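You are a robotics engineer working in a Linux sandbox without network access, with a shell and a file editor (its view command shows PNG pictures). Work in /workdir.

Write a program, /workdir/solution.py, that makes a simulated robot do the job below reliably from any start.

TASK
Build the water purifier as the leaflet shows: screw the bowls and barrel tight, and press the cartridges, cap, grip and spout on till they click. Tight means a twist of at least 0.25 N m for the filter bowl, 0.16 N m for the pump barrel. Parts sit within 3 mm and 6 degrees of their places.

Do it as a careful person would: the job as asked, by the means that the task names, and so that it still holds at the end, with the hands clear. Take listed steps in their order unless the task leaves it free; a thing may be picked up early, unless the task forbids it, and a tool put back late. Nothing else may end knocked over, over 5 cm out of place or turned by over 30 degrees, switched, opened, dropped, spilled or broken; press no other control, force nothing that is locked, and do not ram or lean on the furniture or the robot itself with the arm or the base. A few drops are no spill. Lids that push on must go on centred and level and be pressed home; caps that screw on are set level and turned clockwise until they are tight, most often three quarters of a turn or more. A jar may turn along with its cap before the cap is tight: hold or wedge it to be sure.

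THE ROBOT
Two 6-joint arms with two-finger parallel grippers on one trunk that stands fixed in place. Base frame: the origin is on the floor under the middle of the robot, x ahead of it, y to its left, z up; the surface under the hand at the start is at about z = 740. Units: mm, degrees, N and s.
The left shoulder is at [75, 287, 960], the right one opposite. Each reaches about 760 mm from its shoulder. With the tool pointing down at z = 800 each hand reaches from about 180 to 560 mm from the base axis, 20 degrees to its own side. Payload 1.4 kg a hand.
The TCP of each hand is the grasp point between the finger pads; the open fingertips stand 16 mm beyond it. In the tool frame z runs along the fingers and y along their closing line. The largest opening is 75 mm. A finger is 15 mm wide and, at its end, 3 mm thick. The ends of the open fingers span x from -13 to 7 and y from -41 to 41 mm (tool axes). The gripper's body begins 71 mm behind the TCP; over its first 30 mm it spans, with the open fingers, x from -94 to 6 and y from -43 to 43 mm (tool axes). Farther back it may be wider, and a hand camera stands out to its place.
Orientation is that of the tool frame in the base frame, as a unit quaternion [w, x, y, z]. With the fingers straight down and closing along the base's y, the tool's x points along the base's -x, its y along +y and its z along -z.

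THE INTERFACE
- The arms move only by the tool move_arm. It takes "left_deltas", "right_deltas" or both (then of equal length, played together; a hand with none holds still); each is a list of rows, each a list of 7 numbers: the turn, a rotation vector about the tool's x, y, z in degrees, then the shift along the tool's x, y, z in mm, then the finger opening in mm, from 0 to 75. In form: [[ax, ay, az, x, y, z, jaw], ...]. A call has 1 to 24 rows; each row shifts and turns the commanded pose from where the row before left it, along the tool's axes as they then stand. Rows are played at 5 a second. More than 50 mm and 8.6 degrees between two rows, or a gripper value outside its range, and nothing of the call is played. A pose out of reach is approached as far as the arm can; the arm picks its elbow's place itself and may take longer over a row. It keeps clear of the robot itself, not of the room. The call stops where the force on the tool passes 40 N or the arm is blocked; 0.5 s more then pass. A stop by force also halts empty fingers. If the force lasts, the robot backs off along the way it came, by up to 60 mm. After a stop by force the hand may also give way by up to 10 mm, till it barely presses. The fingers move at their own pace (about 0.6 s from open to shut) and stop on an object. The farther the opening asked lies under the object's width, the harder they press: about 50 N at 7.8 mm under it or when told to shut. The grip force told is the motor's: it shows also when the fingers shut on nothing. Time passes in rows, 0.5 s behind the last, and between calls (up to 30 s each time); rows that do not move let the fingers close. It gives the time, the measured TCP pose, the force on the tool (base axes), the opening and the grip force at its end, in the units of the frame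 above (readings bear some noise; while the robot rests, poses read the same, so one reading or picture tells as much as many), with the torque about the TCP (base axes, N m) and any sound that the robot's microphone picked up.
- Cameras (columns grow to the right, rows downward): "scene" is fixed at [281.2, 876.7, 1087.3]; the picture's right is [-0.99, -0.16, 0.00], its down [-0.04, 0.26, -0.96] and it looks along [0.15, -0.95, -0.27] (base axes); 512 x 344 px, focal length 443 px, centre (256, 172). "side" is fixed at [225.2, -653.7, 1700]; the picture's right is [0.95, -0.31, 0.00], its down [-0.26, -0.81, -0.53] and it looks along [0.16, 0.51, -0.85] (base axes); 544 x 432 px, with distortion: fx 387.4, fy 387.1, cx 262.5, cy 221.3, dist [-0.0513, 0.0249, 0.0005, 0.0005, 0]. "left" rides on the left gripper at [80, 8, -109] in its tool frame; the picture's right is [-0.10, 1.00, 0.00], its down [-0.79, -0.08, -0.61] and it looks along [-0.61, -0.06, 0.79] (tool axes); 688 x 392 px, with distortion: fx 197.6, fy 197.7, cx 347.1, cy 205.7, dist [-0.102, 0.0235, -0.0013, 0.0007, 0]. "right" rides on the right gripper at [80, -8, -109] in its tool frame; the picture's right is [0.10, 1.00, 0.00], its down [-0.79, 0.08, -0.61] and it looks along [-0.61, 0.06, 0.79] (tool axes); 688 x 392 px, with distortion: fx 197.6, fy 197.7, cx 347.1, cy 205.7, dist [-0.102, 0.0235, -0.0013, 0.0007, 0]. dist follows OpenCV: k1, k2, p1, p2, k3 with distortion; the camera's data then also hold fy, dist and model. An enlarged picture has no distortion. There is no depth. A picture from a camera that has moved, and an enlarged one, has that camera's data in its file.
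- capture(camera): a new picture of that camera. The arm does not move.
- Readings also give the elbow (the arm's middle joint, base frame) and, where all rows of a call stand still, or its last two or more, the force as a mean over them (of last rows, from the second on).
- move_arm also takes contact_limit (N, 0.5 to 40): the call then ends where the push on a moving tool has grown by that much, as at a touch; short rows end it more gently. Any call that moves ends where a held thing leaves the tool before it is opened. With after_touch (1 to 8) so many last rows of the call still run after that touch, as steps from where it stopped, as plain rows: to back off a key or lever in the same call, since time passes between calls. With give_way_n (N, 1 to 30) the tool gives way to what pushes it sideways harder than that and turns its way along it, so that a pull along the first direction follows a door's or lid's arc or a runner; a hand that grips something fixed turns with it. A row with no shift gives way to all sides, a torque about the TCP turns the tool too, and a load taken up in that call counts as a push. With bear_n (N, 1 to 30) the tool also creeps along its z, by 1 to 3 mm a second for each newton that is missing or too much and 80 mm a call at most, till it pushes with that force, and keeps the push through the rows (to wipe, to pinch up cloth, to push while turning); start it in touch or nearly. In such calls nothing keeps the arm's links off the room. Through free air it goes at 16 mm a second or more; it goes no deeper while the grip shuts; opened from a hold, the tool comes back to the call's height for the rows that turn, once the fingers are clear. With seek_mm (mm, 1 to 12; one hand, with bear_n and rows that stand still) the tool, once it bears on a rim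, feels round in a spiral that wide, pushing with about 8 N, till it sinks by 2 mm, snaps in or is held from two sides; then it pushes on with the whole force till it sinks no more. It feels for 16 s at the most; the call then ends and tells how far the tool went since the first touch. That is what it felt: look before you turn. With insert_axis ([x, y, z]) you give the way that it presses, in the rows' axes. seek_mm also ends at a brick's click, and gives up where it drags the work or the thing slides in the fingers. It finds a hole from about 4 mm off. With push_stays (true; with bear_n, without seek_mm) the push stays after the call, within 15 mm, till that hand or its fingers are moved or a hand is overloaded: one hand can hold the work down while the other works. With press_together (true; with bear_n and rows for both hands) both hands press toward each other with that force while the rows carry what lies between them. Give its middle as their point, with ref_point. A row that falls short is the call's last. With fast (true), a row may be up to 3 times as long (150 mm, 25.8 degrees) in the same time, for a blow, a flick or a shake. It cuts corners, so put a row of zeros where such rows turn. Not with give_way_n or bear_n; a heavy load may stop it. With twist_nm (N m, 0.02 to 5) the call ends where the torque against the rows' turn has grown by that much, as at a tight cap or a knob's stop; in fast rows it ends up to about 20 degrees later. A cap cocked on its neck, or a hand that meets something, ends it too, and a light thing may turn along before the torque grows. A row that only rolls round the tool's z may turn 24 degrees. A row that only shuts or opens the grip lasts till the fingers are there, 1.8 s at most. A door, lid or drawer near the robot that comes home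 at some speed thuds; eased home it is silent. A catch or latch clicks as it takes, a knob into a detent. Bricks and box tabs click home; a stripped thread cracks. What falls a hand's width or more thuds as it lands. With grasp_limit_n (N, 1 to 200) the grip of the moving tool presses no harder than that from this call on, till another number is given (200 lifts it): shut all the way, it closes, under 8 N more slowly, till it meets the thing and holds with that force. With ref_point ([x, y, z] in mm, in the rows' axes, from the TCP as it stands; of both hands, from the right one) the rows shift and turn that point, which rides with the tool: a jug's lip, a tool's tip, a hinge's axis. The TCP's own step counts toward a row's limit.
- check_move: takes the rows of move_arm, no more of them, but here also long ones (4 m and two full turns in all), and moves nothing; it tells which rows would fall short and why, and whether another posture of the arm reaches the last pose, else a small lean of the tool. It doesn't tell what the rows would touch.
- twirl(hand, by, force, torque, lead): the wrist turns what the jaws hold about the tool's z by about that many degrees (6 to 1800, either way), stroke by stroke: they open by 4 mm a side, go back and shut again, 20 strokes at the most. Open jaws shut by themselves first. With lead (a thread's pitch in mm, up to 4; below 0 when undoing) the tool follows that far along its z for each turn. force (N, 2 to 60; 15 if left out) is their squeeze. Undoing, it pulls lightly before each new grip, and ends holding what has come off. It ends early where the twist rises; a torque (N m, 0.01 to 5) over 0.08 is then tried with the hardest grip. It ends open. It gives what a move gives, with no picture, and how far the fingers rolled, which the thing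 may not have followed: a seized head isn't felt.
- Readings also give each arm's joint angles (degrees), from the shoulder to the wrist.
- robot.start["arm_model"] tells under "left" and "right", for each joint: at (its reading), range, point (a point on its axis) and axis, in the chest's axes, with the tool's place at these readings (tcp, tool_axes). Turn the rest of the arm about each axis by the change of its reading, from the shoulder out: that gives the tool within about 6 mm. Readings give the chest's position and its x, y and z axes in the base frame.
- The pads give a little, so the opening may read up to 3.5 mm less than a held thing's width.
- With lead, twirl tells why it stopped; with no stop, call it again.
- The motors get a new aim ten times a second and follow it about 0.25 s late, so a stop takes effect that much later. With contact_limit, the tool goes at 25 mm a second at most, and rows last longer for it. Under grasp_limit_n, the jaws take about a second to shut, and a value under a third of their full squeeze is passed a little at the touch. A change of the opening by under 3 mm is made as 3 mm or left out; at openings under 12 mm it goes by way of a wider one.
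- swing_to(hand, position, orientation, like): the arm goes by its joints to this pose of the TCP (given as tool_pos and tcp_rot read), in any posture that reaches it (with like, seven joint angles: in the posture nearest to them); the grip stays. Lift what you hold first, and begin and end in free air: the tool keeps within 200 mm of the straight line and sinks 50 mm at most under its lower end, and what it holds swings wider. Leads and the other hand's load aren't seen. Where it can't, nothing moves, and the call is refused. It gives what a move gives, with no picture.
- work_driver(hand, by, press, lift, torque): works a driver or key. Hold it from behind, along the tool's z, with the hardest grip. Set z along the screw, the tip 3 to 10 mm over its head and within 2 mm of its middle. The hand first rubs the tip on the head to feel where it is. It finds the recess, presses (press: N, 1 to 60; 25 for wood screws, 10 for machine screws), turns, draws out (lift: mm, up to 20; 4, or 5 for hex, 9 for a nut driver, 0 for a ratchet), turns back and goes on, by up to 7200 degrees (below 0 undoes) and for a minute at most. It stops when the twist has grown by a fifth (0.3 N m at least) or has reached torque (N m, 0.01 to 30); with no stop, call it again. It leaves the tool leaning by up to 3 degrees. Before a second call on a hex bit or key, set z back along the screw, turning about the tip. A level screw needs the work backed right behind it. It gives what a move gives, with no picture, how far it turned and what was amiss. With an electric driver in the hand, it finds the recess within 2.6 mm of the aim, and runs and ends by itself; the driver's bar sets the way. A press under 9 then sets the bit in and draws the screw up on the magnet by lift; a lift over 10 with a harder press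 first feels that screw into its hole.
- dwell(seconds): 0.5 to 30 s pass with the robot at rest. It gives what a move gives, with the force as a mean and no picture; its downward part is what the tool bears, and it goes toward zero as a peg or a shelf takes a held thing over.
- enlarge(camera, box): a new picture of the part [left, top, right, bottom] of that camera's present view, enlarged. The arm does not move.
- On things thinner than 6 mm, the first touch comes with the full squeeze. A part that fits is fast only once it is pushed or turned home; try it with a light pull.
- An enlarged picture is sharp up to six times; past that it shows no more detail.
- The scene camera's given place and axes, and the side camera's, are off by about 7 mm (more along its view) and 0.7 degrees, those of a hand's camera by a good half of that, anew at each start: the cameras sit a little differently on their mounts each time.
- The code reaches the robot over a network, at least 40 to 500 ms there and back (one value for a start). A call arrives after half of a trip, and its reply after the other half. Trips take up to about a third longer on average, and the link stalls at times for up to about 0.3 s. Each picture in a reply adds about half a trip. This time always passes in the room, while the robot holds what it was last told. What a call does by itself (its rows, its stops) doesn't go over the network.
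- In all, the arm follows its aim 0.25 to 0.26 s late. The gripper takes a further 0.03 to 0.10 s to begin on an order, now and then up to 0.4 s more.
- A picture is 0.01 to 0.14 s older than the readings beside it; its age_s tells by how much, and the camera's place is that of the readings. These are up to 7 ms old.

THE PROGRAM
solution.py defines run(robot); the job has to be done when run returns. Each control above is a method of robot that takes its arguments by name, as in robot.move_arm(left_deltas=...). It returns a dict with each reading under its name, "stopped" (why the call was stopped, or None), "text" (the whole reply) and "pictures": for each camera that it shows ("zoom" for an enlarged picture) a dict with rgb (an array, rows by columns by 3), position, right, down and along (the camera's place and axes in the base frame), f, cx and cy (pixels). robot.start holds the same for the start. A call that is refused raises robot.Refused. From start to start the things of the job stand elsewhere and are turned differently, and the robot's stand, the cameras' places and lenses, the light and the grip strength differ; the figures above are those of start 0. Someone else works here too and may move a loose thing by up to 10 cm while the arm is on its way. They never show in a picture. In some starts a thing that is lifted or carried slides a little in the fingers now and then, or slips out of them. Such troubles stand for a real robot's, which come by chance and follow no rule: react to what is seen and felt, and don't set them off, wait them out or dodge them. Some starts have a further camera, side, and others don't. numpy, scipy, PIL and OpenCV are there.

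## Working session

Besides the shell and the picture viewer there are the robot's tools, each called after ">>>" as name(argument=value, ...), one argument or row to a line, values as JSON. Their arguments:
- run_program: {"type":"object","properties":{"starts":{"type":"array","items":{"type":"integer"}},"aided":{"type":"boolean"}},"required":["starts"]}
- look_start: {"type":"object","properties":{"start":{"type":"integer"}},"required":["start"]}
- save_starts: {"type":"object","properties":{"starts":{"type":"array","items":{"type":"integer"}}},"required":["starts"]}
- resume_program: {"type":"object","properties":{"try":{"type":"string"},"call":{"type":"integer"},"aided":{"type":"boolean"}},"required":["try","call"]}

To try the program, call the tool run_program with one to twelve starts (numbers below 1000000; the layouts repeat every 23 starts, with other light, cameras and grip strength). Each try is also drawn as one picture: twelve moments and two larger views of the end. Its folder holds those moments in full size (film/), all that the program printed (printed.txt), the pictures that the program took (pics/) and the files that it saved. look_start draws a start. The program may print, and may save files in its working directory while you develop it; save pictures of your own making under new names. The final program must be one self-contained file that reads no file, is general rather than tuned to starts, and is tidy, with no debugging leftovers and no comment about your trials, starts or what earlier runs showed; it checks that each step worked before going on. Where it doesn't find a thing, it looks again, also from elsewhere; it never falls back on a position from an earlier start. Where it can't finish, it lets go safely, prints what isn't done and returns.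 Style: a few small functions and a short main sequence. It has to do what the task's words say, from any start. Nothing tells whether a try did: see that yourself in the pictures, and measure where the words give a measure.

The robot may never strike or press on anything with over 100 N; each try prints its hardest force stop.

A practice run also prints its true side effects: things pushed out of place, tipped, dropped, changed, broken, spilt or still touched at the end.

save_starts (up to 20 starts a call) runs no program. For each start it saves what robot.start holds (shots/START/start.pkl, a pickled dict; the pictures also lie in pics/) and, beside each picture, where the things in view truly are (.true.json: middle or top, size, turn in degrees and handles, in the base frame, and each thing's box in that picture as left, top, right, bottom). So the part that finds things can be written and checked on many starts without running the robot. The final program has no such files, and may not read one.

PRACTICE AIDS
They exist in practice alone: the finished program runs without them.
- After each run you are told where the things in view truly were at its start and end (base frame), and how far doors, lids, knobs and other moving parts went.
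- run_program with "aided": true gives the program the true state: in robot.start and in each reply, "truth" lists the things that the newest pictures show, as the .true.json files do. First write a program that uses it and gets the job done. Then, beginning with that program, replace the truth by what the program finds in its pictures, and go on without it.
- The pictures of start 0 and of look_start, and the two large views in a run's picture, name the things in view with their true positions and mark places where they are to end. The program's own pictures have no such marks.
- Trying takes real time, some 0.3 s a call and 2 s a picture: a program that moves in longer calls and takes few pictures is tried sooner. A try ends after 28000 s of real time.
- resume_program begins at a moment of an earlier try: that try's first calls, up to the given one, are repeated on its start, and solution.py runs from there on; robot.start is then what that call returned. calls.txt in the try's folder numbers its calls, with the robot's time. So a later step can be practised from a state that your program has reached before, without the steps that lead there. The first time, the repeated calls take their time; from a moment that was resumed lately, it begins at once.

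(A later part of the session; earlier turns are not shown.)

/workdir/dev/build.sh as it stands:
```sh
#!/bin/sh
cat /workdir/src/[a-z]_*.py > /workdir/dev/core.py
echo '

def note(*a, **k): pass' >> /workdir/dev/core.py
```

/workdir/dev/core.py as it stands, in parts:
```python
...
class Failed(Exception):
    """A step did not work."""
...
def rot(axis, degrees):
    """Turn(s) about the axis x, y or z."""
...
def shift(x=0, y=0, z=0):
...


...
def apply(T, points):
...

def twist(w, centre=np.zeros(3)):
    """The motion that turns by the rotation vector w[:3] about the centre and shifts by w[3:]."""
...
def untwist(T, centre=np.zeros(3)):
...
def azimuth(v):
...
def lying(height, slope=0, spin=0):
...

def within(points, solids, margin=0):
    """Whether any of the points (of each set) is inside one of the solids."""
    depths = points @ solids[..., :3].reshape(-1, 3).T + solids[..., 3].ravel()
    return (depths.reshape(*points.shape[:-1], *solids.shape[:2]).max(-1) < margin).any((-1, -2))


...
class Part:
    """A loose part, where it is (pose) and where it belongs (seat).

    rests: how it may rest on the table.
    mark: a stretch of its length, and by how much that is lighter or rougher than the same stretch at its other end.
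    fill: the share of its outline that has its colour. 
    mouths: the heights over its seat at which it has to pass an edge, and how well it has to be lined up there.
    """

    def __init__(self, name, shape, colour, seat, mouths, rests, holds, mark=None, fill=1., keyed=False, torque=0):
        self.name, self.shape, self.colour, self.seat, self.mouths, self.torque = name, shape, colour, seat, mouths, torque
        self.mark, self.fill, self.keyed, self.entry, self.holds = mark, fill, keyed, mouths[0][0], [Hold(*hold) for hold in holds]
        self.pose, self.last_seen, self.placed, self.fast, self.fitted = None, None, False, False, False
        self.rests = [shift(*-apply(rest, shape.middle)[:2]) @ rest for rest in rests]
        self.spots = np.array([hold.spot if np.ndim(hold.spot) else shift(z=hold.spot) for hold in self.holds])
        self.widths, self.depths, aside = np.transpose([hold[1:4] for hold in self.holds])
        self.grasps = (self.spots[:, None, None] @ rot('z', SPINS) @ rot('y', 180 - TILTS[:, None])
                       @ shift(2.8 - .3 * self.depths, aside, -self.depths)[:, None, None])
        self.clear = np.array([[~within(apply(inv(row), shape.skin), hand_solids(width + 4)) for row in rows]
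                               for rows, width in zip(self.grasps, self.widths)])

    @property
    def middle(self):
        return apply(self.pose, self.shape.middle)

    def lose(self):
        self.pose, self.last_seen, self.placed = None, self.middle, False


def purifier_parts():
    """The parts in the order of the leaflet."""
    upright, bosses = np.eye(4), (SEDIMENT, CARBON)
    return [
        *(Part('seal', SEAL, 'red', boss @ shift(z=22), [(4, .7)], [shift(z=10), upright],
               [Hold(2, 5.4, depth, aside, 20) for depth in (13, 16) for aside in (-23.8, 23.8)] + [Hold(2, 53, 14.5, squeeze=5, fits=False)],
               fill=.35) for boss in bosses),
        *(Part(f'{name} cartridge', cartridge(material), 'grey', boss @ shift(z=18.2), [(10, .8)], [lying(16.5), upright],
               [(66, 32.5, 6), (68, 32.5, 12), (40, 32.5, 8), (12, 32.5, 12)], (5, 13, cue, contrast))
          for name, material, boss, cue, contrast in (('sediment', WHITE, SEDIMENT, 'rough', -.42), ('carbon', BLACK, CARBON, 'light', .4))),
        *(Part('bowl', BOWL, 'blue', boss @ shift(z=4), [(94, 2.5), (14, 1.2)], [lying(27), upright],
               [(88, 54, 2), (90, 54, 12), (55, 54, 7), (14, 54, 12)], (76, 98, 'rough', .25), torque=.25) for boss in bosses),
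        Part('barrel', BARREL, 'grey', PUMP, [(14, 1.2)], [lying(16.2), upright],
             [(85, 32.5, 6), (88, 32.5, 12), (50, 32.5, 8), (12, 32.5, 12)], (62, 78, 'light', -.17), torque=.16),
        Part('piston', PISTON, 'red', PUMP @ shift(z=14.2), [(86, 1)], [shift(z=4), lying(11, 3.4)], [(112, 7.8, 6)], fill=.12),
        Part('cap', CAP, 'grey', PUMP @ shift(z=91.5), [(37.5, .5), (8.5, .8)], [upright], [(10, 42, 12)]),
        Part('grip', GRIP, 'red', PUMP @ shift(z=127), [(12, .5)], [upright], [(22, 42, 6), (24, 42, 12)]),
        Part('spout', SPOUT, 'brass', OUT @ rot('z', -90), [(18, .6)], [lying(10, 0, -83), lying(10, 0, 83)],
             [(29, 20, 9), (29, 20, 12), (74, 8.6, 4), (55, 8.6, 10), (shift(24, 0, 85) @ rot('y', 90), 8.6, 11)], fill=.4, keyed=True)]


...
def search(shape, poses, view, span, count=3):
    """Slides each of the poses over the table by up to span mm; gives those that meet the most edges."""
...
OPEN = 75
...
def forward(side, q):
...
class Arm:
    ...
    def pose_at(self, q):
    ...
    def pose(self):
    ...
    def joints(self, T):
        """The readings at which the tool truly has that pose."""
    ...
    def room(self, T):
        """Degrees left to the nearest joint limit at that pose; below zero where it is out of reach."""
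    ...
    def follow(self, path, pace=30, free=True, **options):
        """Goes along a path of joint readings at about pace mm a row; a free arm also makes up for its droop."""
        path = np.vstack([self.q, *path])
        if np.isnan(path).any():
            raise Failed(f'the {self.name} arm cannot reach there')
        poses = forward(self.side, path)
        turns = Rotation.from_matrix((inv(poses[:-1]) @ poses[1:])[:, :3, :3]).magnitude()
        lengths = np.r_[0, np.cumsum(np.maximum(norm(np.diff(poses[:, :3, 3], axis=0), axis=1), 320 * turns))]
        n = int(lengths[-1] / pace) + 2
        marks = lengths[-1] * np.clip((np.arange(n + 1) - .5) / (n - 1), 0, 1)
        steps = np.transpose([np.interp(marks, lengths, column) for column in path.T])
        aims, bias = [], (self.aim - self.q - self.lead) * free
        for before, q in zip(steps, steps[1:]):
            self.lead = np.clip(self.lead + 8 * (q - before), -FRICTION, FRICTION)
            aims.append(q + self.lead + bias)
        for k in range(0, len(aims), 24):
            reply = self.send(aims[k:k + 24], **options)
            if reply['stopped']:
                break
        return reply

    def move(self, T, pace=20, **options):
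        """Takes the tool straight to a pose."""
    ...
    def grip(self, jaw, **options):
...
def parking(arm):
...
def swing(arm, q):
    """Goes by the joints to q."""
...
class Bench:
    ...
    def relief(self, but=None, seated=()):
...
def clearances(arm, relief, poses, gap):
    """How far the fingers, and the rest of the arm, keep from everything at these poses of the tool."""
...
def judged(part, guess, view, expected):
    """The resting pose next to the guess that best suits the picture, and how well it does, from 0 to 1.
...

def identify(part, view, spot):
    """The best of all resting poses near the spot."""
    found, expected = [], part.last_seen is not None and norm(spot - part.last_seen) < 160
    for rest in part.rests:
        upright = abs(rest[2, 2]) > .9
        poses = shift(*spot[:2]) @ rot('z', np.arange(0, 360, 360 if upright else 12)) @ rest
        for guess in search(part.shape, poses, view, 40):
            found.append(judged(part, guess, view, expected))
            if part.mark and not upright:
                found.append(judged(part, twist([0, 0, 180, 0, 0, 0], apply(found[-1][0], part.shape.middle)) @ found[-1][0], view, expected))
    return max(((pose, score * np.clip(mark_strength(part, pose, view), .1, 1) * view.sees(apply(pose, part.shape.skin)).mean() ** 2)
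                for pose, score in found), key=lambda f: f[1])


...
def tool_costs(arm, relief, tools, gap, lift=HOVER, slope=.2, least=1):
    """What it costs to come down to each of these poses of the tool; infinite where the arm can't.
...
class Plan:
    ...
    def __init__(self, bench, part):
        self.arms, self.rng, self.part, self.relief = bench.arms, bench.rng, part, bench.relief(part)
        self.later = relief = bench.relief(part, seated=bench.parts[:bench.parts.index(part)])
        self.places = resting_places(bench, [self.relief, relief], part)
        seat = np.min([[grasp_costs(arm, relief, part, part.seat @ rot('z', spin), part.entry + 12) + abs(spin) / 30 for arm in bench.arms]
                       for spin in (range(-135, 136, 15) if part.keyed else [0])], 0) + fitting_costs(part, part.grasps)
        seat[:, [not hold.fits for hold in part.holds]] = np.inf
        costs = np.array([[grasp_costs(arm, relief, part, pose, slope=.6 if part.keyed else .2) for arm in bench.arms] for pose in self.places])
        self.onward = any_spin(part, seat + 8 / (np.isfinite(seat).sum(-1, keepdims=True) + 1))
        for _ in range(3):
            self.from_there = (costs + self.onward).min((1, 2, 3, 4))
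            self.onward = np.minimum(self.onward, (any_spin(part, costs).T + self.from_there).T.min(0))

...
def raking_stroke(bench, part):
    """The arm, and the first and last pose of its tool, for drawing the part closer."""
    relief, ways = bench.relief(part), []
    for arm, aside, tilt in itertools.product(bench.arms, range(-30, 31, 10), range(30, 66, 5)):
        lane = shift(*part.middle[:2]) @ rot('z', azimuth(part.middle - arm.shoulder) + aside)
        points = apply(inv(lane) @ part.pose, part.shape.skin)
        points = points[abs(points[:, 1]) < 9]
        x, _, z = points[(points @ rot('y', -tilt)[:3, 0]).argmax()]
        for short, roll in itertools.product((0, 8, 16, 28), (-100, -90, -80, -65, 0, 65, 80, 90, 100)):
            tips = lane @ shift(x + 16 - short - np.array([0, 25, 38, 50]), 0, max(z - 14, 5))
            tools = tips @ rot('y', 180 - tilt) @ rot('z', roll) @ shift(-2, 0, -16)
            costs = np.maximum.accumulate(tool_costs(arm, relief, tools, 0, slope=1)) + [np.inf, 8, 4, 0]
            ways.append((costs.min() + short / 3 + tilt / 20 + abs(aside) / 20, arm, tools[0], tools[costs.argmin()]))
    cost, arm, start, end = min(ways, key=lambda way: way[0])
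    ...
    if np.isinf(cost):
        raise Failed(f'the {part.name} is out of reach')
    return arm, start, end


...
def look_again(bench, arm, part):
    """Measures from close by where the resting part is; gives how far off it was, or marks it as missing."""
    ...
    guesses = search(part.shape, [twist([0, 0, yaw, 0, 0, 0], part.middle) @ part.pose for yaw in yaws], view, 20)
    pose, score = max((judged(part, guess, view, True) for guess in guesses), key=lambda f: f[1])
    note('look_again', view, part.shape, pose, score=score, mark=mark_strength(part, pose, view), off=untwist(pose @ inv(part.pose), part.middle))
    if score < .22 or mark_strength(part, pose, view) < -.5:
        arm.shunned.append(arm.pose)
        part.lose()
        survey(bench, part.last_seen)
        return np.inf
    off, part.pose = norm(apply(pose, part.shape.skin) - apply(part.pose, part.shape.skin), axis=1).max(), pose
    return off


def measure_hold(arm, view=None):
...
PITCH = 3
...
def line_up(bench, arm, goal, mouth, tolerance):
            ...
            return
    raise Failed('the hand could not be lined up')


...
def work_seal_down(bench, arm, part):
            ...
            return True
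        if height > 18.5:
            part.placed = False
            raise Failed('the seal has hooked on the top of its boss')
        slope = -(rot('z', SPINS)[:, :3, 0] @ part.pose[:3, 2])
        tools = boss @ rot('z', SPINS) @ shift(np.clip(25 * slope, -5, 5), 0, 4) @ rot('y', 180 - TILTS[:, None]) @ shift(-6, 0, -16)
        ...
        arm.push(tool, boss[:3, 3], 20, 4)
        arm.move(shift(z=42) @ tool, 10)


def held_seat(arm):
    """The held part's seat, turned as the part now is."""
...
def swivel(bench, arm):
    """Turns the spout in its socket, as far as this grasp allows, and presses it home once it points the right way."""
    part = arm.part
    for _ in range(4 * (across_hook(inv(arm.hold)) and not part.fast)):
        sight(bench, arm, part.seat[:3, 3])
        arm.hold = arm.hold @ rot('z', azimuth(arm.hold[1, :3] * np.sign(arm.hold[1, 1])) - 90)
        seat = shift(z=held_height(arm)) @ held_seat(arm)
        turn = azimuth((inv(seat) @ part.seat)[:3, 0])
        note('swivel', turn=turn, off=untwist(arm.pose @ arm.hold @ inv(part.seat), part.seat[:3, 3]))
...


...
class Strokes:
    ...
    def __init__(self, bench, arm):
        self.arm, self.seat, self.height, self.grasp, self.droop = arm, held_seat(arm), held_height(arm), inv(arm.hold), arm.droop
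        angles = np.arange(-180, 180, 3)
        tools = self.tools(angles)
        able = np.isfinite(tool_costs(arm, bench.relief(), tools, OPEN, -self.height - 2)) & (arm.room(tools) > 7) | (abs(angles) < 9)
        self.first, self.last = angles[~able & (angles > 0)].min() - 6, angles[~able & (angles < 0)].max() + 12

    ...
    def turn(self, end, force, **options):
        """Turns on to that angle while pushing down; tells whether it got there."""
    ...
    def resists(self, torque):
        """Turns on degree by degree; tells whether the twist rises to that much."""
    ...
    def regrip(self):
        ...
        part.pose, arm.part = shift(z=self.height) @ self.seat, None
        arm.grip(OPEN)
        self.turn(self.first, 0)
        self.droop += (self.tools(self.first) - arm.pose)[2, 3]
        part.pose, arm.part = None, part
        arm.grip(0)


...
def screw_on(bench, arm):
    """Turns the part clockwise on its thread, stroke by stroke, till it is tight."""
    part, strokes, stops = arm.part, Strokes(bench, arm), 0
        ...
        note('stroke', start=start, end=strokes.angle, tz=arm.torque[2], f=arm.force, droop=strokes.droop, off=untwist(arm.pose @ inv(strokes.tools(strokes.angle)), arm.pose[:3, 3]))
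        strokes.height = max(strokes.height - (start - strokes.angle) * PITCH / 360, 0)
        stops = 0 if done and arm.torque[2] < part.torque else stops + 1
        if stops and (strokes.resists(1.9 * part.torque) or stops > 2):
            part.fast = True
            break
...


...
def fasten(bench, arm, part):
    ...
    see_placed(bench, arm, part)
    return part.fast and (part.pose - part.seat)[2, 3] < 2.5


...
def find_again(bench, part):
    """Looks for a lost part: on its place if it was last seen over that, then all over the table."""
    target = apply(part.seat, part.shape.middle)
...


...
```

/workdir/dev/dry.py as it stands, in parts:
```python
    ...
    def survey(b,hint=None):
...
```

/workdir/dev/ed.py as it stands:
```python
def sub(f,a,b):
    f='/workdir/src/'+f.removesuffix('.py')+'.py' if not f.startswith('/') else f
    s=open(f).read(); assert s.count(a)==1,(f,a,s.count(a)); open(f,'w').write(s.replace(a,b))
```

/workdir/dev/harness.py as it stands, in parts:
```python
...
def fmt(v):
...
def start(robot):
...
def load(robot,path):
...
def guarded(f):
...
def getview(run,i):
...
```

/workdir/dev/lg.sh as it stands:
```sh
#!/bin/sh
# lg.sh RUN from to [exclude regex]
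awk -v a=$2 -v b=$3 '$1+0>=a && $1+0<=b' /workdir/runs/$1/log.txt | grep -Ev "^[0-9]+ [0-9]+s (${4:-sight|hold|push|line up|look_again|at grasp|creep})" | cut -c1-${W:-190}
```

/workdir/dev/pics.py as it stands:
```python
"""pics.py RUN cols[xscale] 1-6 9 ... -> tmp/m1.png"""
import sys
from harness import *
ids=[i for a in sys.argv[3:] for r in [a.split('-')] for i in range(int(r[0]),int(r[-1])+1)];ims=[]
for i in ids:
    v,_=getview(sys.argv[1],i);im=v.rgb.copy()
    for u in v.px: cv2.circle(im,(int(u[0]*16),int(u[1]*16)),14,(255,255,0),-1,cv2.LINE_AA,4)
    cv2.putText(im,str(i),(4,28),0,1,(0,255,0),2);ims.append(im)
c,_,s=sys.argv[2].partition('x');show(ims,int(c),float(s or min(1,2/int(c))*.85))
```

```bash
cd /workdir; n=$(grep "=== spout" runs/049_start11/log.txt | cut -d' ' -f1); W=140 sh dev/lg.sh 049_start11 $n 903 "push|look_again|sight" | tail -32
```

```text
863 1857s checkpoint done9 
863 1857s === spout 
863 1857s grasp part=spout cost=25.30 arm=right hold=1 askew=12 gap=40.00 tilt=65.00
869 1872s at grasp off=[-0.9 0.9 -0.5 2.6 1.3 -2.9] stopped=None
870 1873s gripped gap=18.60 width=20.00
872 1875s hold #187 met=0.53 off=[0.4 2.5 -1.0 4.2 -0.3 -2.0] slid=[1.3 1.7 -0.5 0.5 0.3 2.0]
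877 1892s hold #188 met=0.69 off=[-0.0 0.0 0.2 -0.4 0.2 0.1] slid=[1.2 1.7 -0.3 0.2 0.4 2.1]
877 1892s line up off=[0.9 -3.6 0.0 9.9 1.8 23.4]
879 1900s hold #190 met=0.57 off=[-0.0 0.2 0.1 0.2 0.2 -0.0] slid=[1.2 1.8 -0.4 0.7 0.5 2.1]
879 1900s line up off=[1.0 -4.3 0.1 14.3 3.1 22.9]
881 1907s hold #192 met=0.74 off=[-0.2 -0.6 1.2 -1.2 1.0 2.2] slid=[1.1 1.1 0.7 -0.5 0.6 4.0]
881 1907s line up off=[2.1 -3.6 -0.3 17.0 4.2 23.2]
883 1915s hold #194 met=0.67 off=[-0.0 -0.2 0.0 -0.2 0.1 0.2] slid=[1.1 1.0 0.7 -0.6 0.7 4.1]
883 1915s line up off=[1.1 -3.2 -0.1 17.0 3.2 23.8]
885 1922s hold #196 met=0.71 off=[-0.1 -1.8 1.0 -0.4 0.4 0.4] slid=[0.9 -0.7 1.7 -0.1 0.5 3.5]
885 1922s line up off=[1.8 -4.7 -0.3 18.0 3.1 23.8]
887 1929s hold #198 met=0.69 off=[-0.0 -0.3 0.1 -0.3 0.2 0.3] slid=[0.9 -1.0 1.8 -0.3 0.6 3.6]
887 1929s line up off=[0.8 -3.1 -0.1 18.1 2.8 23.9]
889 1937s hold #200 met=0.68 off=[-0.1 0.2 0.2 -0.3 0.4 -0.2] slid=[0.9 -0.5 1.9 -0.5 0.7 3.4]
889 1937s line up off=[0.7 -2.8 -0.1 17.2 2.6 23.2]
891 1944s hold #202 met=0.72 off=[-0.3 -2.0 1.2 -1.0 1.0 -0.4] slid=[0.6 -2.6 2.9 -0.2 0.8 2.2]
891 1944s line up off=[1.8 -4.4 0.0 16.3 3.4 22.3]
893 1952s hold #204 met=0.64 off=[-0.0 -0.0 0.1 -0.3 0.2 0.1] slid=[0.5 -2.7 3.0 -0.5 0.9 2.3]
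893 1952s line up off=[0.1 -2.5 0.1 15.6 2.2 22.0]
895 1958s hold #206 met=0.53 off=[-0.1 0.4 0.1 -0.4 0.2 -0.4] slid=[0.5 -2.3 3.0 -0.8 1.0 2.0]
895 1958s line up off=[0.7 -2.5 0.4 13.8 2.7 20.6]
897 1966s hold #208 met=0.54 off=[-0.3 2.2 0.8 -0.9 0.8 -0.4] slid=[0.4 -0.5 3.7 -2.1 1.1 2.8]
897 1966s line up off=[0.9 -0.6 -0.2 13.3 3.5 19.7]
899 1973s hold #210 met=0.44 off=[0.4 -7.7 -0.6 23.1 0.2 17.7] slid=[0.5 -8.1 3.1 24.6 1.8 17.1]
899 1973s line up off=[-3.5 -3.7 0.0 -5.3 -13.7 -43.0]
899 1973s RETRY why=the hand could not be lined up
902 1985s hold #212 met=0.10 off=[0.0 -0.0 -0.0 -0.1 0.1 -0.1] slid=[0.5 -8.2 3.0 24.5 1.9 17.0]
```

```bash
cd /workdir/dev; cat > t3.py <<'E'
from harness import *
run='049_start11'
B=load(None,run+'/done9');arm=B.arms[1];arm.fix=np.eye(4);B.parts[10].pose=None
for hp in (188,194,206):
    hold=getview(run,hp)[1];v,seen=getview(run,hp+1);tool=inv(seen)@v.pose@inv(arm.mount)
    print('tool',fmt(tool[:3,3]),'az of -z',azimuth(-tool[:3,2]),fmt(arm.joints(tool)),'cam',fmt(v.pose[:3,3]))
    print([fmt(c) for c in clearances(arm,B.relief(),tool[None],20)])
    seat=B.parts[10].seat;P=tool@hold;goal=shift(z=22)@seat@rot('z',azimuth((inv(seat)@P)[:3,0]))@inv(hold)
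    print(' goal',fmt(arm.joints(goal)),[fmt(c) for c in clearances(arm,B.relief(),np.array([goal,shift(z=-22)@goal]),20)],azimuth((inv(seat)@P)[:3,0]))
print(arm.offset,arm.sag)
E
python3 t3.py; ls ../runs/049_start11/film; python3 pics.py 049_start11 2 189 195 207 211
```

```text
tool [-4.8 -125.8 106.1] az of -z -171.50081997908322 [4.3 24.2 146.8 -64.2 -4.4 -0.4] cam [-130.5 -151.0 63.7]
['[16.0]', '[16.0]']
 goal [4.4 26.8 146.6 -62.9 -4.0 -1.0] ['[16.0 4.8]', '[16.0 13.6]'] 25.025334722910483
tool [0.5 -125.1 106.6] az of -z -171.69519752455648 [4.6 23.9 144.8 -60.7 -3.9 -1.1] cam [-126.1 -149.3 67.7]
['[16.0]', '[16.0]']
 goal [4.6 26.0 146.7 -61.5 -3.5 -1.9] ['[16.0 4.9]', '[16.0 15.7]'] 24.86182828608779
tool [-0.3 -125.4 102.8] az of -z -171.85053526784714 [5.1 22.3 142.6 -53.0 -3.2 -3.9] cam [-128.6 -153.8 73.5]
['[16.0]', '[16.0]']
 goal [5.1 24.4 144.2 -54.1 -3.0 -4.4] ['[16.0 3.0]', '[16.0 10.0]'] 25.42741950935725
[-0.26  0.27 -0.13  2.61  0.18  0.15] [ 0.06 -0.06  0.06]
00_0s.png
01_51s.png
02_101s.png
03_172s.png
04_307s.png
05_477s.png
06_772s.png
07_954s.png
08_1178s.png
09_1454s.png
10_1792s.png
11_2139s.png
```

View /workdir/tmp/m1.png

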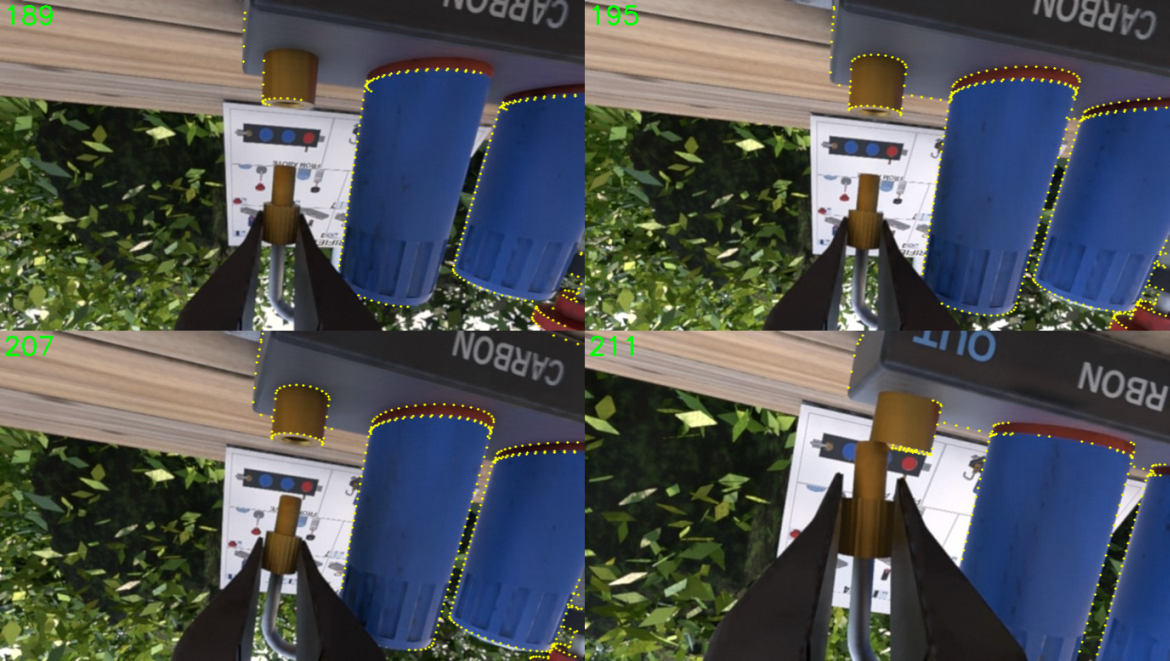

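```bash
cd /workdir; python3 - <<'E'
import pickle
s=pickle.load(open('shots/0/start.pkl','rb'))
for j in s['arm_model']['right']['joints'] if 'joints' in s['arm_model']['right'] else s['arm_model']['right'].items(): print(j)
E
cat > solution.py <<'E'
import sys; sys.path.insert(0,'/workdir/dev')
from harness import *
def f(robot):
    B=start(robot);arm=B.arms[1]
    for a in B.arms: swing(a,parking(a))
    def chk(q):
        poses=forward(arm.side,np.linspace(arm.aim,q,5))
        rows=[[*map(float,untwist(inv(a)@b)),20.] for a,b in zip(poses,poses[1:])]
        return robot.check_move(right_deltas=rows)
    r=chk(np.array([4.4,26.8,146.6,-62.9,-4,-1]));print(list(r),r['text'])
    rng=np.random.default_rng(0);out=[]
    while len(out)<900:
        q=rng.uniform([-45,-20,32,-84,-84,-114],[70,100,165,84,84,114]);T=forward(-1,q)
        if 745<T[2,3]<1050 and T[2,2]<-.1 and 220<T[0,3]:
            out.append((q,chk(q)['text']))
    pickle.dump(out,open('probe.pkl','wb'))
run=guarded(f)
E
```

```text
('at', [-37.19, 4.05, 0.0, 93.24, 81.86, 90.32, -36.84])
('range', [[-148.0, 173.0], [-88.0, 118.0], [0.0, 0.0], [2.0, 175.0], [-88.0, 88.0], [2.0, 178.0], [-118.0, 118.0]])
('point', [[60.0, -300.0, -40.9], [75.9, -312.1, 0.0], [75.9, -312.1, 0.0], [90.8, -323.3, 263.3], [290.5, -474.8, 291.7], [322.8, -499.4, 218.3], [291.6, -476.0, 182.4]])
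('axis', [[0.0, 0.0, 1.0], [0.6044, 0.7967, 0.0], [0.0, 0.0, 0.0], [0.6044, 0.7967, 0.0], [0.6044, 0.7967, 0.0], [-0.7966, 0.6044, -0.0147], [0.0084, -0.0133, -0.9999]])
('slides', [False, False, False, False, False, False, False])
('tcp', [248.7, -477.5, 51.1])
('tool_axes', [[-0.9999, 0.006, -0.0085], [0.0061, 0.9999, -0.0133], [0.0084, -0.0133, -0.9999]])
```

>>> run_program(
  starts=[11],
  aided=true,
)

```text
start 11: the program ran to its end; ended at 430 s after 903 calls; force stops 0; side effects: none; picture: runs/050_start11/film.png
truly, at the start (base frame, mm): bowl seal middle [450.0, -388.0, 752.0], turned -90.0 degrees; bowl seal middle [450.0, -472.0, 752.0], turned -90.0 degrees; pump piston middle [560.0, 110.0, 806.0], turned -90.0 degrees; sediment cartridge middle [720.0, -470.0, 756.0], turned 126.0 degrees; carbon cartridge middle [264.0, -315.0, 756.0], turned -80.0 degrees; filter bowl middle [613.0, -217.0, 767.0], turned -108.0 degrees; filter bowl middle [586.0, -370.0, 767.0], turned -138.0 degrees; pump barrel middle [630.0, -62.0, 756.0], turned 164.0 degrees; barrel cap middle [383.0, -176.0, 747.0], turned 50.0 degrees; pump grip middle [467.0, 89.0, 755.0], turned -166.0 degrees; purifier spout middle [362.0, 42.0, 747.0], turned 177.0 degrees
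truly, at the end (base frame, mm): bowl seal middle [450.0, -388.0, 752.0], turned -90.0 degrees; bowl seal middle [450.0, -472.0, 752.0], turned -90.0 degrees; pump piston middle [560.0, 110.0, 806.0], turned -90.0 degrees; sediment cartridge middle [720.0, -470.0, 756.0], turned 126.0 degrees; carbon cartridge middle [264.0, -315.0, 756.0], turned -80.0 degrees; filter bowl middle [613.0, -217.0, 767.0], turned -108.0 degrees; filter bowl middle [586.0, -370.0, 767.0], turned -138.0 degrees; pump barrel middle [630.0, -62.0, 756.0], turned 164.0 degrees; barrel cap middle [383.0, -176.0, 747.0], turned 50.0 degrees; pump grip middle [467.0, 89.0, 755.0], turned -166.0 degrees; purifier spout middle [362.0, 42.0, 747.0], turned 177.0 degrees
['stopped', 'text', 'every row is in reach', 'truth', 'pictures'] every row is in reach
```

```bash
cd /workdir/dev; cat > t3.py <<'E'
from harness import *
import re,collections
out=pickle.load(open('../runs/050_start11/probe.pkl','rb'))
c=collections.Counter(re.sub(r'-?[\d.]+','#',t) for q,t in out)
for k,n in c.most_common(12): print(n,k[:330])
for q,t in [o for o in out if 'every row' not in o[1]][:25]: print(fmt(q),fmt(forward(-1,q)[:3,3]),t[:90])
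E
python3 t3.py; sed -n '872,902p' ../runs/049_start11/calls.txt | tr '\n' ';'
```

```text
861 every row is in reach
33 right hand would fall short: row # (row #: the arm would meet the robot's body; short by # mm and # degrees; no clear posture reaches the last pose from here; it does with the tool turned by [#, #, #] degrees about the base axes)
4 right hand would fall short: row # (row #: the arm would meet the robot's body; short by # mm and # degrees; no clear posture reaches the last pose from here)
1 right hand would fall short: row #, # (row #: the arm would meet the robot's body; short by # mm and # degrees; no clear posture reaches the last pose from here)
1 right hand would fall short: row #, # (row #: the arm would meet the robot's body; short by # mm and # degrees; no clear posture reaches the last pose from here; it does with the tool turned by [#, #, #] degrees about the base axes)
[55.5 36.7 153.4 44.7 69.8 -85.0] [267.9 -299.9 871.0] right hand would fall short: row 4 (row 4: the arm would meet the robot's body; short by 2
[41.9 32.3 162.7 -12.0 56.6 -110.7] [290.2 -310.4 799.4] right hand would fall short: row 4 (row 4: the arm would meet the robot's body; short by 1
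[39.0 47.9 162.1 -13.5 81.9 -19.3] [228.6 -377.9 827.0] right hand would fall short: row 4 (row 4: the arm would meet the robot's body; short by 2
[33.8 24.1 153.1 55.0 59.7 -89.6] [239.0 -379.7 886.0] right hand would fall short: row 4 (row 4: the arm would meet the robot's body; short by 5
[31.3 78.4 145.6 -19.0 80.7 -82.2] [253.0 -382.9 745.0] right hand would fall short: row 4 (row 4: the arm would meet the robot's body; short by 1
[-8.6 23.4 164.9 -52.8 42.4 -24.8] [287.7 -461.7 791.7] right hand would fall short: row 4 (row 4: the arm would meet the robot's body; short by 2
[38.3 7.9 143.8 30.6 45.2 84.5] [280.5 -237.0 812.3] right hand would fall short: row 4 (row 4: the arm would meet the robot's body; short by 6
[57.3 64.5 143.0 -29.7 73.4 -69.4] [304.6 -236.1 746.3] right hand would fall short: row 4 (row 4: the arm would meet the robot's body; short by 2
[-37.7 27.1 132.8 28.0 -19.1 -24.7] [247.5 -398.0 756.2] right hand would fall short: row 4 (row 4: the arm would meet the robot's body; short by 1
[-42.9 40.0 146.7 41.5 -69.3 64.0] [275.6 -268.9 862.5] right hand would fall short: row 4 (row 4: the arm would meet the robot's body; short by 6
[64.8 40.7 127.4 -46.9 -2.1 52.7] [232.9 162.5 786.5] right hand would fall short: row 4 (row 4: the arm would meet the robot's body; short by 8
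[67.8 43.9 118.8 -42.2 -2.1 49.7] [221.2 200.5 787.8] right hand would fall short: row 4 (row 4: the arm would meet the robot's body; short by 9
[64.0 38.6 126.5 33.5 67.4 28.4] [286.9 -167.1 808.4] right hand would fall short: row 4 (row 4: the arm would meet the robot's body; short by 2
[53.2 57.2 137.8 39.2 80.1 32.5] [255.2 -305.9 807.2] right hand would fall short: row 4 (row 4: the arm would meet the robot's body; short by 1
[65.7 37.6 126.3 38.9 33.8 -102.0] [276.5 -132.0 773.3] right hand would fall short: row 4 (row 4: the arm would meet the robot's body; short by 2
[55.0 35.8 152.5 6.1 76.3 -57.6] [289.3 -269.5 854.0] right hand would fall short: row 4 (row 4: the arm would meet the robot's body; short by 1
[56.4 67.2 111.6 77.7 46.8 -38.7] [263.6 -246.6 813.0] right hand would fall short: row 4 (row 4: the arm would meet the robot's body; short by 3
[58.0 55.7 151.2 -75.4 51.8 -105.8] [349.8 -132.0 776.9] right hand would fall short: row 4 (row 4: the arm would meet the robot's body; short by 4
[61.9 51.7 132.8 39.4 55.2 12.5] [229.1 -261.3 777.1] right hand would fall short: row 4 (row 4: the arm would meet the robot's body; short by 1
[17.0 30.6 156.2 1.2 68.1 49.4] [228.6 -396.9 775.4] right hand would fall short: row 4 (row 4: the arm would meet the robot's body; short by 4
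[26.8 70.0 159.6 -37.5 82.7 -79.3] [227.6 -406.3 796.4] right hand would fall short: row 4 (row 4: the arm would meet the robot's body; short by 2
[66.0 55.1 143.9 37.4 57.0 -95.3] [253.5 -266.8 785.7] right hand would fall short: row 4 (row 4: the arm would meet the robot's body; short by 3
[64.2 56.9 150.4 20.4 76.2 32.0] [224.9 -317.0 794.8] right hand would fall short: row 3, 4 (row 3: the arm would meet the robot's body; short b
[67.9 51.5 146.2 32.4 76.8 -87.8] [277.7 -220.9 829.6] right hand would fall short: row 4 (row 4: the arm would meet the robot's body; short by 5
[53.0 7.6 158.5 -30.3 -19.8 -49.4] [233.0 -29.6 804.8] right hand would fall short: row 4 (row 4: the arm would meet the robot's body; short by 1
872 1875.6 s enlarge;873 1884.7 s move_arm;874 1886.9 s move_arm;875 1889.0 s move_arm;876 1892.1 s move_arm;877 1892.5 s enlarge;878 1899.6 s move_arm;879 1900.1 s enlarge;880 1907.3 s move_arm;881 1907.7 s enlarge;882 1914.9 s move_arm;883 1915.3 s enlarge;884 1922.0 s move_arm;885 1922.4 s enlarge;886 1929.4 s move_arm;887 1929.9 s enlarge;888 1936.6 s move_arm;889 1937.1 s enlarge;890 1943.7 s move_arm;891 1944.2 s enlarge;892 1951.5 s move_arm;893 1952.0 s enlarge;894 1958.5 s move_arm;895 1959.0 s enlarge;896 1965.7 s move_arm;897 1966.1 s enlarge;898 1972.6 s move_arm;899 1973.0 s enlarge;900 1983.5 s move_arm;901 1984.8 s move_arm;902 1985.3 s enlarge;
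```

```bash
cd /workdir/dev; python3 pics.py 049_start11 2 185 186 187 188; W=140 sh lg.sh 049_start11 863 970 "push|line up|sight|hold"; grep -h "part=spout" -A1 ../runs/049_start*/log.txt | grep look_again | sed 's/.*score=\([^ ]*\).*/\1/' | tr '\n' ' '
```

```text
863 1857s placed #184 met=0.74 off=[0.2 -0.3 -9.4 -0.2 -0.1 -0.7]
863 1857s checkpoint done9 
863 1857s === spout 
863 1857s grasp part=spout cost=25.30 arm=right hold=1 askew=12 gap=40.00 tilt=65.00
865 1865s look_again #185 score=0.59 mark=1 off=[-0.1 0.0 -0.5 3.0 -0.8 1.5]
868 1869s look_again #186 score=0.61 mark=1 off=[-0.1 0.0 0.3 0.5 1.0 1.1]
869 1872s at grasp off=[-0.9 0.9 -0.5 2.6 1.3 -2.9] stopped=None
870 1873s gripped gap=18.60 width=20.00
899 1973s RETRY why=the hand could not be lined up
907 1998s set down off=[0.2 0.6 1.1 -8.7 -0.9 2.5]
912 2006s grasp part=spout cost=20.83 arm=right hold=1 askew=0 gap=34.00 tilt=58.00
914 2017s look_again #213 score=0.65 mark=1 off=[0.0 -0.0 -0.7 0.8 0.3 -0.4]
917 2021s look_again #214 score=0.70 mark=1 off=[-0.0 -0.0 0.1 0.0 0.7 -0.0]
918 2024s at grasp off=[-0.1 0.1 -0.0 -0.3 -0.0 -1.1] stopped=None
919 2025s gripped gap=18.60 width=20.00
941 2066s entered off=[0.2 -0.2 -0.1 0.3 -1.0 2.3] mouth=18
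944 2071s placed #225 met=0.81 off=[-0.3 0.6 -122.7 -0.2 -0.7 1.8]
944 2071s grasp part=spout cost=9.28 arm=right hold=2 askew=0 gap=22.60 tilt=15.00
947 2082s placed #227 met=0.68 off=[0.2 0.2 -106.5 -0.4 0.4 2.6]
950 2088s placed #229 met=0.67 off=[0.2 -0.2 -106.2 0.1 -0.1 0.8]
951 2092s at grasp off=[-0.1 0.0 0.1 2.4 -0.5 1.1] stopped=None
952 2094s gripped gap=6.80 width=8.60
953 2094s swivel turn=106.11 off=[0.5 -0.6 -106.1 1.8 -0.4 -0.6]
957 2112s swivel turn=0.54 off=[0.3 0.4 -0.5 0.0 1.8 -0.4]
963 2122s ! stopped=None sound=['heard: snap']
967 2128s placed #235 met=0.67 off=[0.1 -0.3 -0.9 -0.1 -0.1 0.3]
967 2128s checkpoint done10 
970 2139s END 
0.46 0.61 0.59 0.65 0.50 0.64 0.66 0.66 0.31 0.67 0.47 0.56 0.32 0.13 0.51 0.64 0.32 0.70 0.46 0.75 
```

View /workdir/tmp/m1.png

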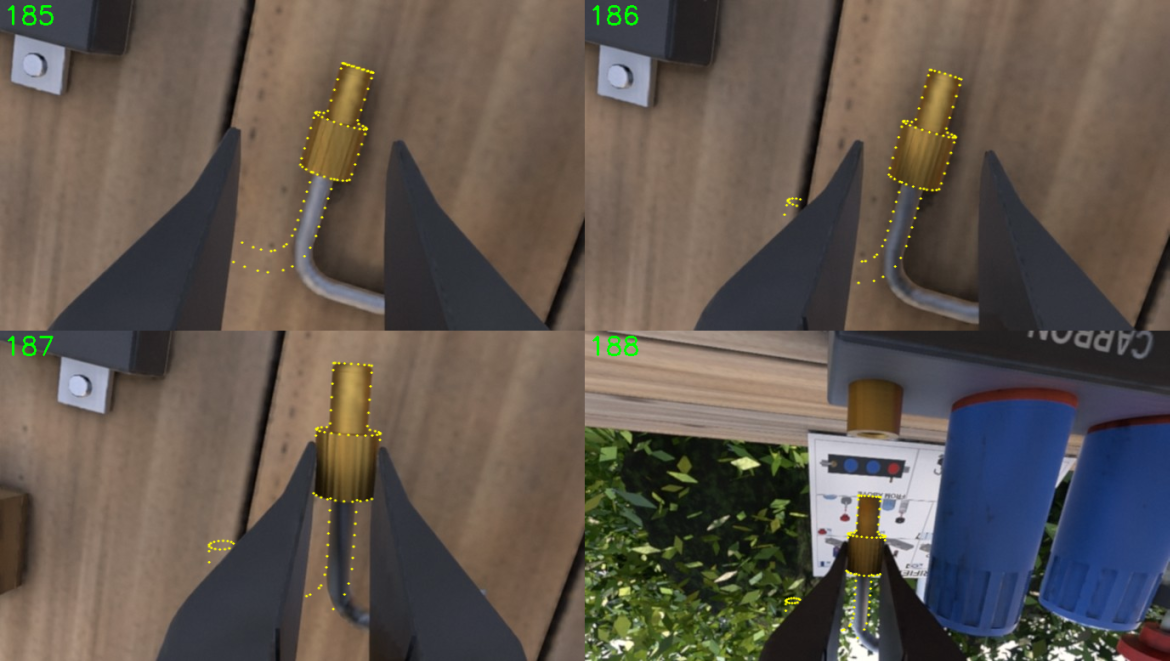

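```bash
cd /workdir/dev; python3 - <<'E'
from ed import sub
# twins
sub('g_find','''def identify(part, view, spot):''','''def twins(part, pose):
    """The pose, and the one that a lying part is easily mistaken for: rolled over, or with its ends swapped."""
    if part.keyed:
        return [pose, pose @ rot('z', 2 * azimuth(-pose[2]))]
    return [pose] + [twist([0, 0, 180, 0, 0, 0], apply(pose, part.shape.middle)) @ pose] * bool(part.mark and abs(pose[2, 2]) < .9)


def identify(part, view, spot):''')
sub('g_find','''    for rest in part.rests:
        upright = abs(rest[2, 2]) > .9
        poses = shift(*spot[:2]) @ rot('z', np.arange(0, 360, 360 if upright else 12)) @ rest
        for guess in search(part.shape, poses, view, 40):
            found.append(judged(part, guess, view, expected))
            if part.mark and not upright:
                found.append(judged(part, twist([0, 0, 180, 0, 0, 0], apply(found[-1][0], part.shape.middle)) @ found[-1][0], view, expected))
''','''    for rest in part.rests + part.tumbles * part.fell:
        poses = shift(*spot[:2]) @ rot('z', np.arange(0, 360, 360 if abs(rest[2, 2]) > .9 else 12)) @ rest
        for guess in search(part.shape, poses, view, 40):
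            found.append(judged(part, guess, view, expected))
            found += [judged(part, twin, view, expected) for twin in twins(part, found[-1][0])[1:]]
''')
sub('i_hands','''    pose, score = max((judged(part, guess, view, True) for guess in guesses), key=lambda f: f[1])
''','''    guesses = [twin for guess in guesses for twin in twins(part, guess)] if part.keyed else guesses
    pose, score = max((judged(part, guess, view, True) for guess in guesses), key=lambda f: f[1])
''')
# parts
sub('c_parts','''def within(points''','''def upended(length):
    return shift(z=length) @ rot('x', 180)


def within(points''')
sub('c_parts','''    rests: how it may rest on the table.
''','''    rests: how it may rest on the table. tumbles: how else it may come to rest after a fall.
''')
sub('c_parts','''rests, holds, mark=None, fill=1., keyed=False, torque=0):''','''rests, holds, mark=None, fill=1., keyed=False, torque=0, tumbles=()):''')
sub('c_parts','''        self.pose, self.last_seen, self.placed, self.fast, self.fitted = None, None, False, False, False
        self.rests = [shift(*-apply(rest, shape.middle)[:2]) @ rest for rest in rests]
''','''        self.pose = self.last_seen = None
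        self.fell = self.placed = self.fast = self.fitted = False
        self.rests, self.tumbles = ([shift(*-apply(pose, shape.middle)[:2]) @ pose for pose in poses] for poses in (rests, tumbles))
''')
sub('c_parts','''(5, 13, cue, contrast))''','''(5, 13, cue, contrast), tumbles=[upended(80)])''')
sub('c_parts','''(76, 98, 'rough', .25), torque=.25) for boss in bosses),''','''(76, 98, 'rough', .25), torque=.25, tumbles=[upended(108)])
          for boss in bosses),''')
sub('c_parts','''torque=.16),''','''torque=.16, tumbles=[upended(100)]),''')
sub('c_parts','''[shift(z=4), lying(11, 3.4)], [(112, 7.8, 6)], fill=.12),''','''[shift(z=4), upright, lying(11.7, 3.6)],
             [(112, 7.8, 6), (108, 7.8, 12), (108, 7.8, 14), (50, 7.8, 10, 0, 200, False)], fill=.12),''')
sub('c_parts','''[(10, 42, 12)]),''','''[(10, 42, 12)], tumbles=[lying(21), upended(15)]),''')
sub('c_parts','''[(22, 42, 6), (24, 42, 12)]),''','''[(22, 42, 6), (24, 42, 12)],
             tumbles=[lying(21), lying(10.6, -28), upended(31)]),''')
# arm: implausible bias
sub('d_arm','''        aims, bias = [], (self.aim - self.q - self.lead) * free
''','''        aims, bias = [], (self.aim - self.q - self.lead) * (free and norm((self.pose_at(self.aim - self.lead) - self.pose)[:3, 3]) < 30)
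''')
sub('j_fit','''            return
    raise Failed('the hand could not be lined up')''','''            return
        if attempt > 1 and norm(off[3:]) > 12:
            break
    raise Failed('the hand could not be lined up')''')
# seal
sub('j_fit','''        if height > 18.5:
            part.placed = False
            raise Failed('the seal has hooked on the top of its boss')
''','''        if height > 19.7:
            break
''')
sub('j_fit','''        arm.move(shift(z=42) @ tool, 10)
''','''        arm.move(shift(z=42) @ tool, 10)
    part.placed = False
    raise Failed('the seal has hooked on its boss')
''')
sub('c_parts','squeeze=5,','squeeze=10,')
# strokes
sub('j_fit','''        angles = np.arange(-180, 180, 3)
        tools = self.tools(angles)
        able = np.isfinite(tool_costs(arm, bench.relief(), tools, OPEN, -self.height - 2)) & (arm.room(tools) > 7) | (abs(angles) < 9)
''','''        angles, self.gap = np.arange(-180, 180, 3), min(arm.gap + 24, OPEN)
        tools = self.tools(angles)
        able = np.isfinite(tool_costs(arm, bench.relief(), shift(z=-self.height) @ tools, self.gap, self.height, least=4))
        able = able & (arm.room(tools) > 7) | (abs(angles) < 9)
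''')
sub('j_fit','''        arm.grip(OPEN)
        self.turn(self.first, 0)
        self.droop += (self.tools(self.first) - arm.pose)[2, 3]
''','''        arm.grip(self.gap)
        self.turn(self.first, 0)
        short = (self.tools(self.first) - arm.pose)[:3, 3]
        self.droop += short[2]
        if norm(short) > 4:
            arm.move(self.tools(self.first), 5)
''')
sub('j_fit','''    """Turns the part clockwise on its thread, stroke by stroke, till it is tight."""''','''    """Turns the part clockwise on its thread till it is tight; a stop counts only once a new stroke gets no farther."""''')
sub('j_fit','''        strokes.height = max(strokes.height - (start - strokes.angle) * PITCH / 360, 0)
        stops = 0 if done and arm.torque[2] < part.torque else stops + 1
        if stops and (strokes.resists(1.9 * part.torque) or stops > 2):
''','''        turn = start - strokes.angle
        strokes.height = max(strokes.height - turn * PITCH / 360, 0)
        if done and arm.torque[2] < part.torque:
            stops = 0
        else:
            stops = stops * (done or turn < 25) + 1 + strokes.resists(1.9 * part.torque)
        if stops > 3:
''')
sub('k_main','[2, 3] < 2.5','[2, 3] < 3')
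sub('k_main','''        part = arm.part
        if arm.gap < 2:
            part.pose, arm.part = arm.pose @ arm.hold, None
''','''        part = arm.part
        with contextlib.suppress(Failed):
            arm.grip(0)
        if arm.gap < 2:
            part.pose, part.fell, arm.part = arm.pose @ arm.hold, True, None
''')
sub('k_main','''                part.lose()


def find_again''','''                part.fell = True
                part.lose()


def find_again''')
sub('k_main','''    survey(bench, part.last_seen)
''','''    try:
        survey(bench, part.last_seen)
    except Failed:
        part.last_seen = target
        raise
''')
sub('k_main','''on its place if it was last seen over that, then all over the table."""''','''on its place if it was last seen over that or isn't on the table, and all over the table."""''')
sub('h_plan','''        raise Failed(f'the {part.name} is out of reach')''','''        part.lose()
        raise Failed(f'the {part.name} is out of reach')''')
sub('h_plan','''        seat[:, [not hold.fits for hold in part.holds]] = np.inf
''','''        seat[:, [not hold.fits for hold in part.holds]] = np.inf
        seat[:, part.depths > 10] += 4 * (part.torque > 0)
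''')
E
sh build.sh; cat dry.py
```

```text
"""dry.py SEED...: planning-only run. seed<15: true layout, else random layout"""
import sys,io,contextlib,traceback
from dbg import *
import core
def layout(seed):
    if seed<15: return true_bench(seed,seed%2)
    r=np.random.default_rng(seed);B=true_bench(int(r.integers(15)))
    loose=[p for p in B.parts if p.name not in('seal','piston')]
    for p in loose: p.pose=None
    st=B.arms[0].stand
    for p in loose:
        rel=B.relief()
        while 1:
            y=r.uniform(-460,130) if p.name[-4:] in('idge','bowl') else r.uniform(-180,470)
            T=shift(r.uniform(255+st[0],215),y)@rot('z',r.uniform(0,360))@p.rests[int(p.keyed)];pts=apply(T,p.shape.skin)
            if B.distance(pts.mean(0))<705 and abs(y-st[1])<540 and rel.clearance(pts*[1,1,0]+[0,0,9.9])>=9.8: p.pose=T;break
    return B
def dry(seed,verbose=False):
    B=layout(seed);r=np.random.default_rng(seed);L=[];true={p:p.pose for p in B.parts}
    for p in B.parts: p.pose=twist(np.r_[0,0,r.normal(0,1.5),r.normal(0,2.5,2),0],p.middle)@p.pose
    def note(tag,*a,**k):
        if verbose: print(tag,{a:np.round(b,1) if not isinstance(b,(str,type(None))) else b for a,b in k.items()})
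        if tag=='way' and k['room']<15: L.append('w%d'%k['room'])
        if tag=='gripped': L.append('g')
        if tag=='rake': L.append('r');note.way=k['way']
        if tag=='RETRY': L.append('[%s @%s]'%(k['why'][4:],'>'.join(f.name for f in traceback.extract_tb(sys.exc_info()[2])[2:])))
    def send(a,aims,**o):
        a.aim=aims[-1];a.q=aims[-1]-a.lead+r.normal(0,.1,6);a.aim=a.q+a.lead
        a.gap=a.jaw if not a.part else a.part.widths[norm(a.part.spots[:,:3,3]-inv(a.hold)[:3,3],axis=1).argmin()]
        a.torque=np.array([0,0,float(r.random()<.15)]);return dict(stopped=None,text='')
    def push(a,T,point,most,rise=0):
        if a.part:
            p=a.part;z=(T@a.hold)[2,3]
            floor=z+4 if most==1 else p.seat[2,3]+(0 if most>20 or p.name=='piston' else 4)
            T=shift(z=max(floor-z,0))@T;p.fast|=most>20
        a.lead=a.lead*0;a.lean(a.joints(T))
    def look_again(b,a,p):
        off=norm(apply(true[p],p.shape.skin)-apply(p.pose,p.shape.skin),axis=1).max();p.pose=true[p];return off
    def measure_hold(a,view=None):
        if r.random()<(.12 if view is None else 0) and a.part.name!='seal':
            a.hold=twist(np.r_[0,r.normal(0,8),0,r.uniform(0,15)*unit(a.pose[2,:3]*[-1,0,-1])])@a.hold;L.append('~')
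    def survey(b,hint=None):
        for p in b.missing():
            if L[-1]=='r':
                a=min(b.arms,key=lambda a:norm((a.pose-true[p])[:3,3]));true[p]=shift(*unit((a.shoulder-true[p][:3,3])*[1,1,0])*max(note.way-12,10))@true[p]
            if min(abs(true[p][2,2]-x[2,2]) for x in p.rests)>.02 or p.keyed and abs(true[p][2,0])>.2: true[p]=shift(*true[p][:2,3])@rot('z',r.uniform(0,360))@p.rests[0]
            p.pose=true[p]
    _let=LET
    def let_go(a,pose): true[a.part]=twist(np.r_[0,0,0,r.normal(0,2,2)*(not a.part.placed),0])@pose;_let(a,pose)
    def see_seal(b,a,p):
        h=15*(r.random()<.6);p.pose=p.seat@shift(z=-22+h*.6)@rot('z',r.uniform(0,360))@rot('x',h);return h
    core.__dict__.update(note=note,look_again=look_again,measure_hold=measure_hold,survey=survey,let_go=let_go,see_seal=see_seal,sight=lambda*a:None,see_placed=lambda*a:0)
    Arm.send,Arm.push=send,push
    Strokes.aims=lambda s,angles,f:list(s.arm.joints(s.tools(angles)));Strokes.resists=lambda*a:True
    for a in B.arms: a.q=a.aim=parking(a)*1.;a.offset=r.normal(0,1.5,6)
    t=time.time();ok='OK'
    try:
      with contextlib.redirect_stdout(sys.stdout if verbose else io.StringIO()):
        for step,p in itertools.product((fetch,install),B.parts):
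            n=len(L)
            if verbose: print('===',step.__name__,p.name)
            try: persist(step,B,p)
            finally:
                if len(L)>n: L.insert(n,' '+(p.name[:3].upper() if step is install else p.name[:3])+':')
        for a in B.arms: travel(B,a,a.pose_at(parking(a)))
    except Failed as f: ok='FAIL'
    except Exception: ok='EXC '+traceback.format_exc()[-400:]
    print(seed,ok,'%ds'%(time.time()-t),''.join(k if n==1 or len(k)<3 and 0 else k+'*%d'%n for k,g in itertools.groupby(L) for n in [len(list(g))]),flush=True);return B
LET=core.let_go
if __name__=='__main__':
    for s in sys.argv[1:]: dry(int(s.strip('v')),'v' in s)
```

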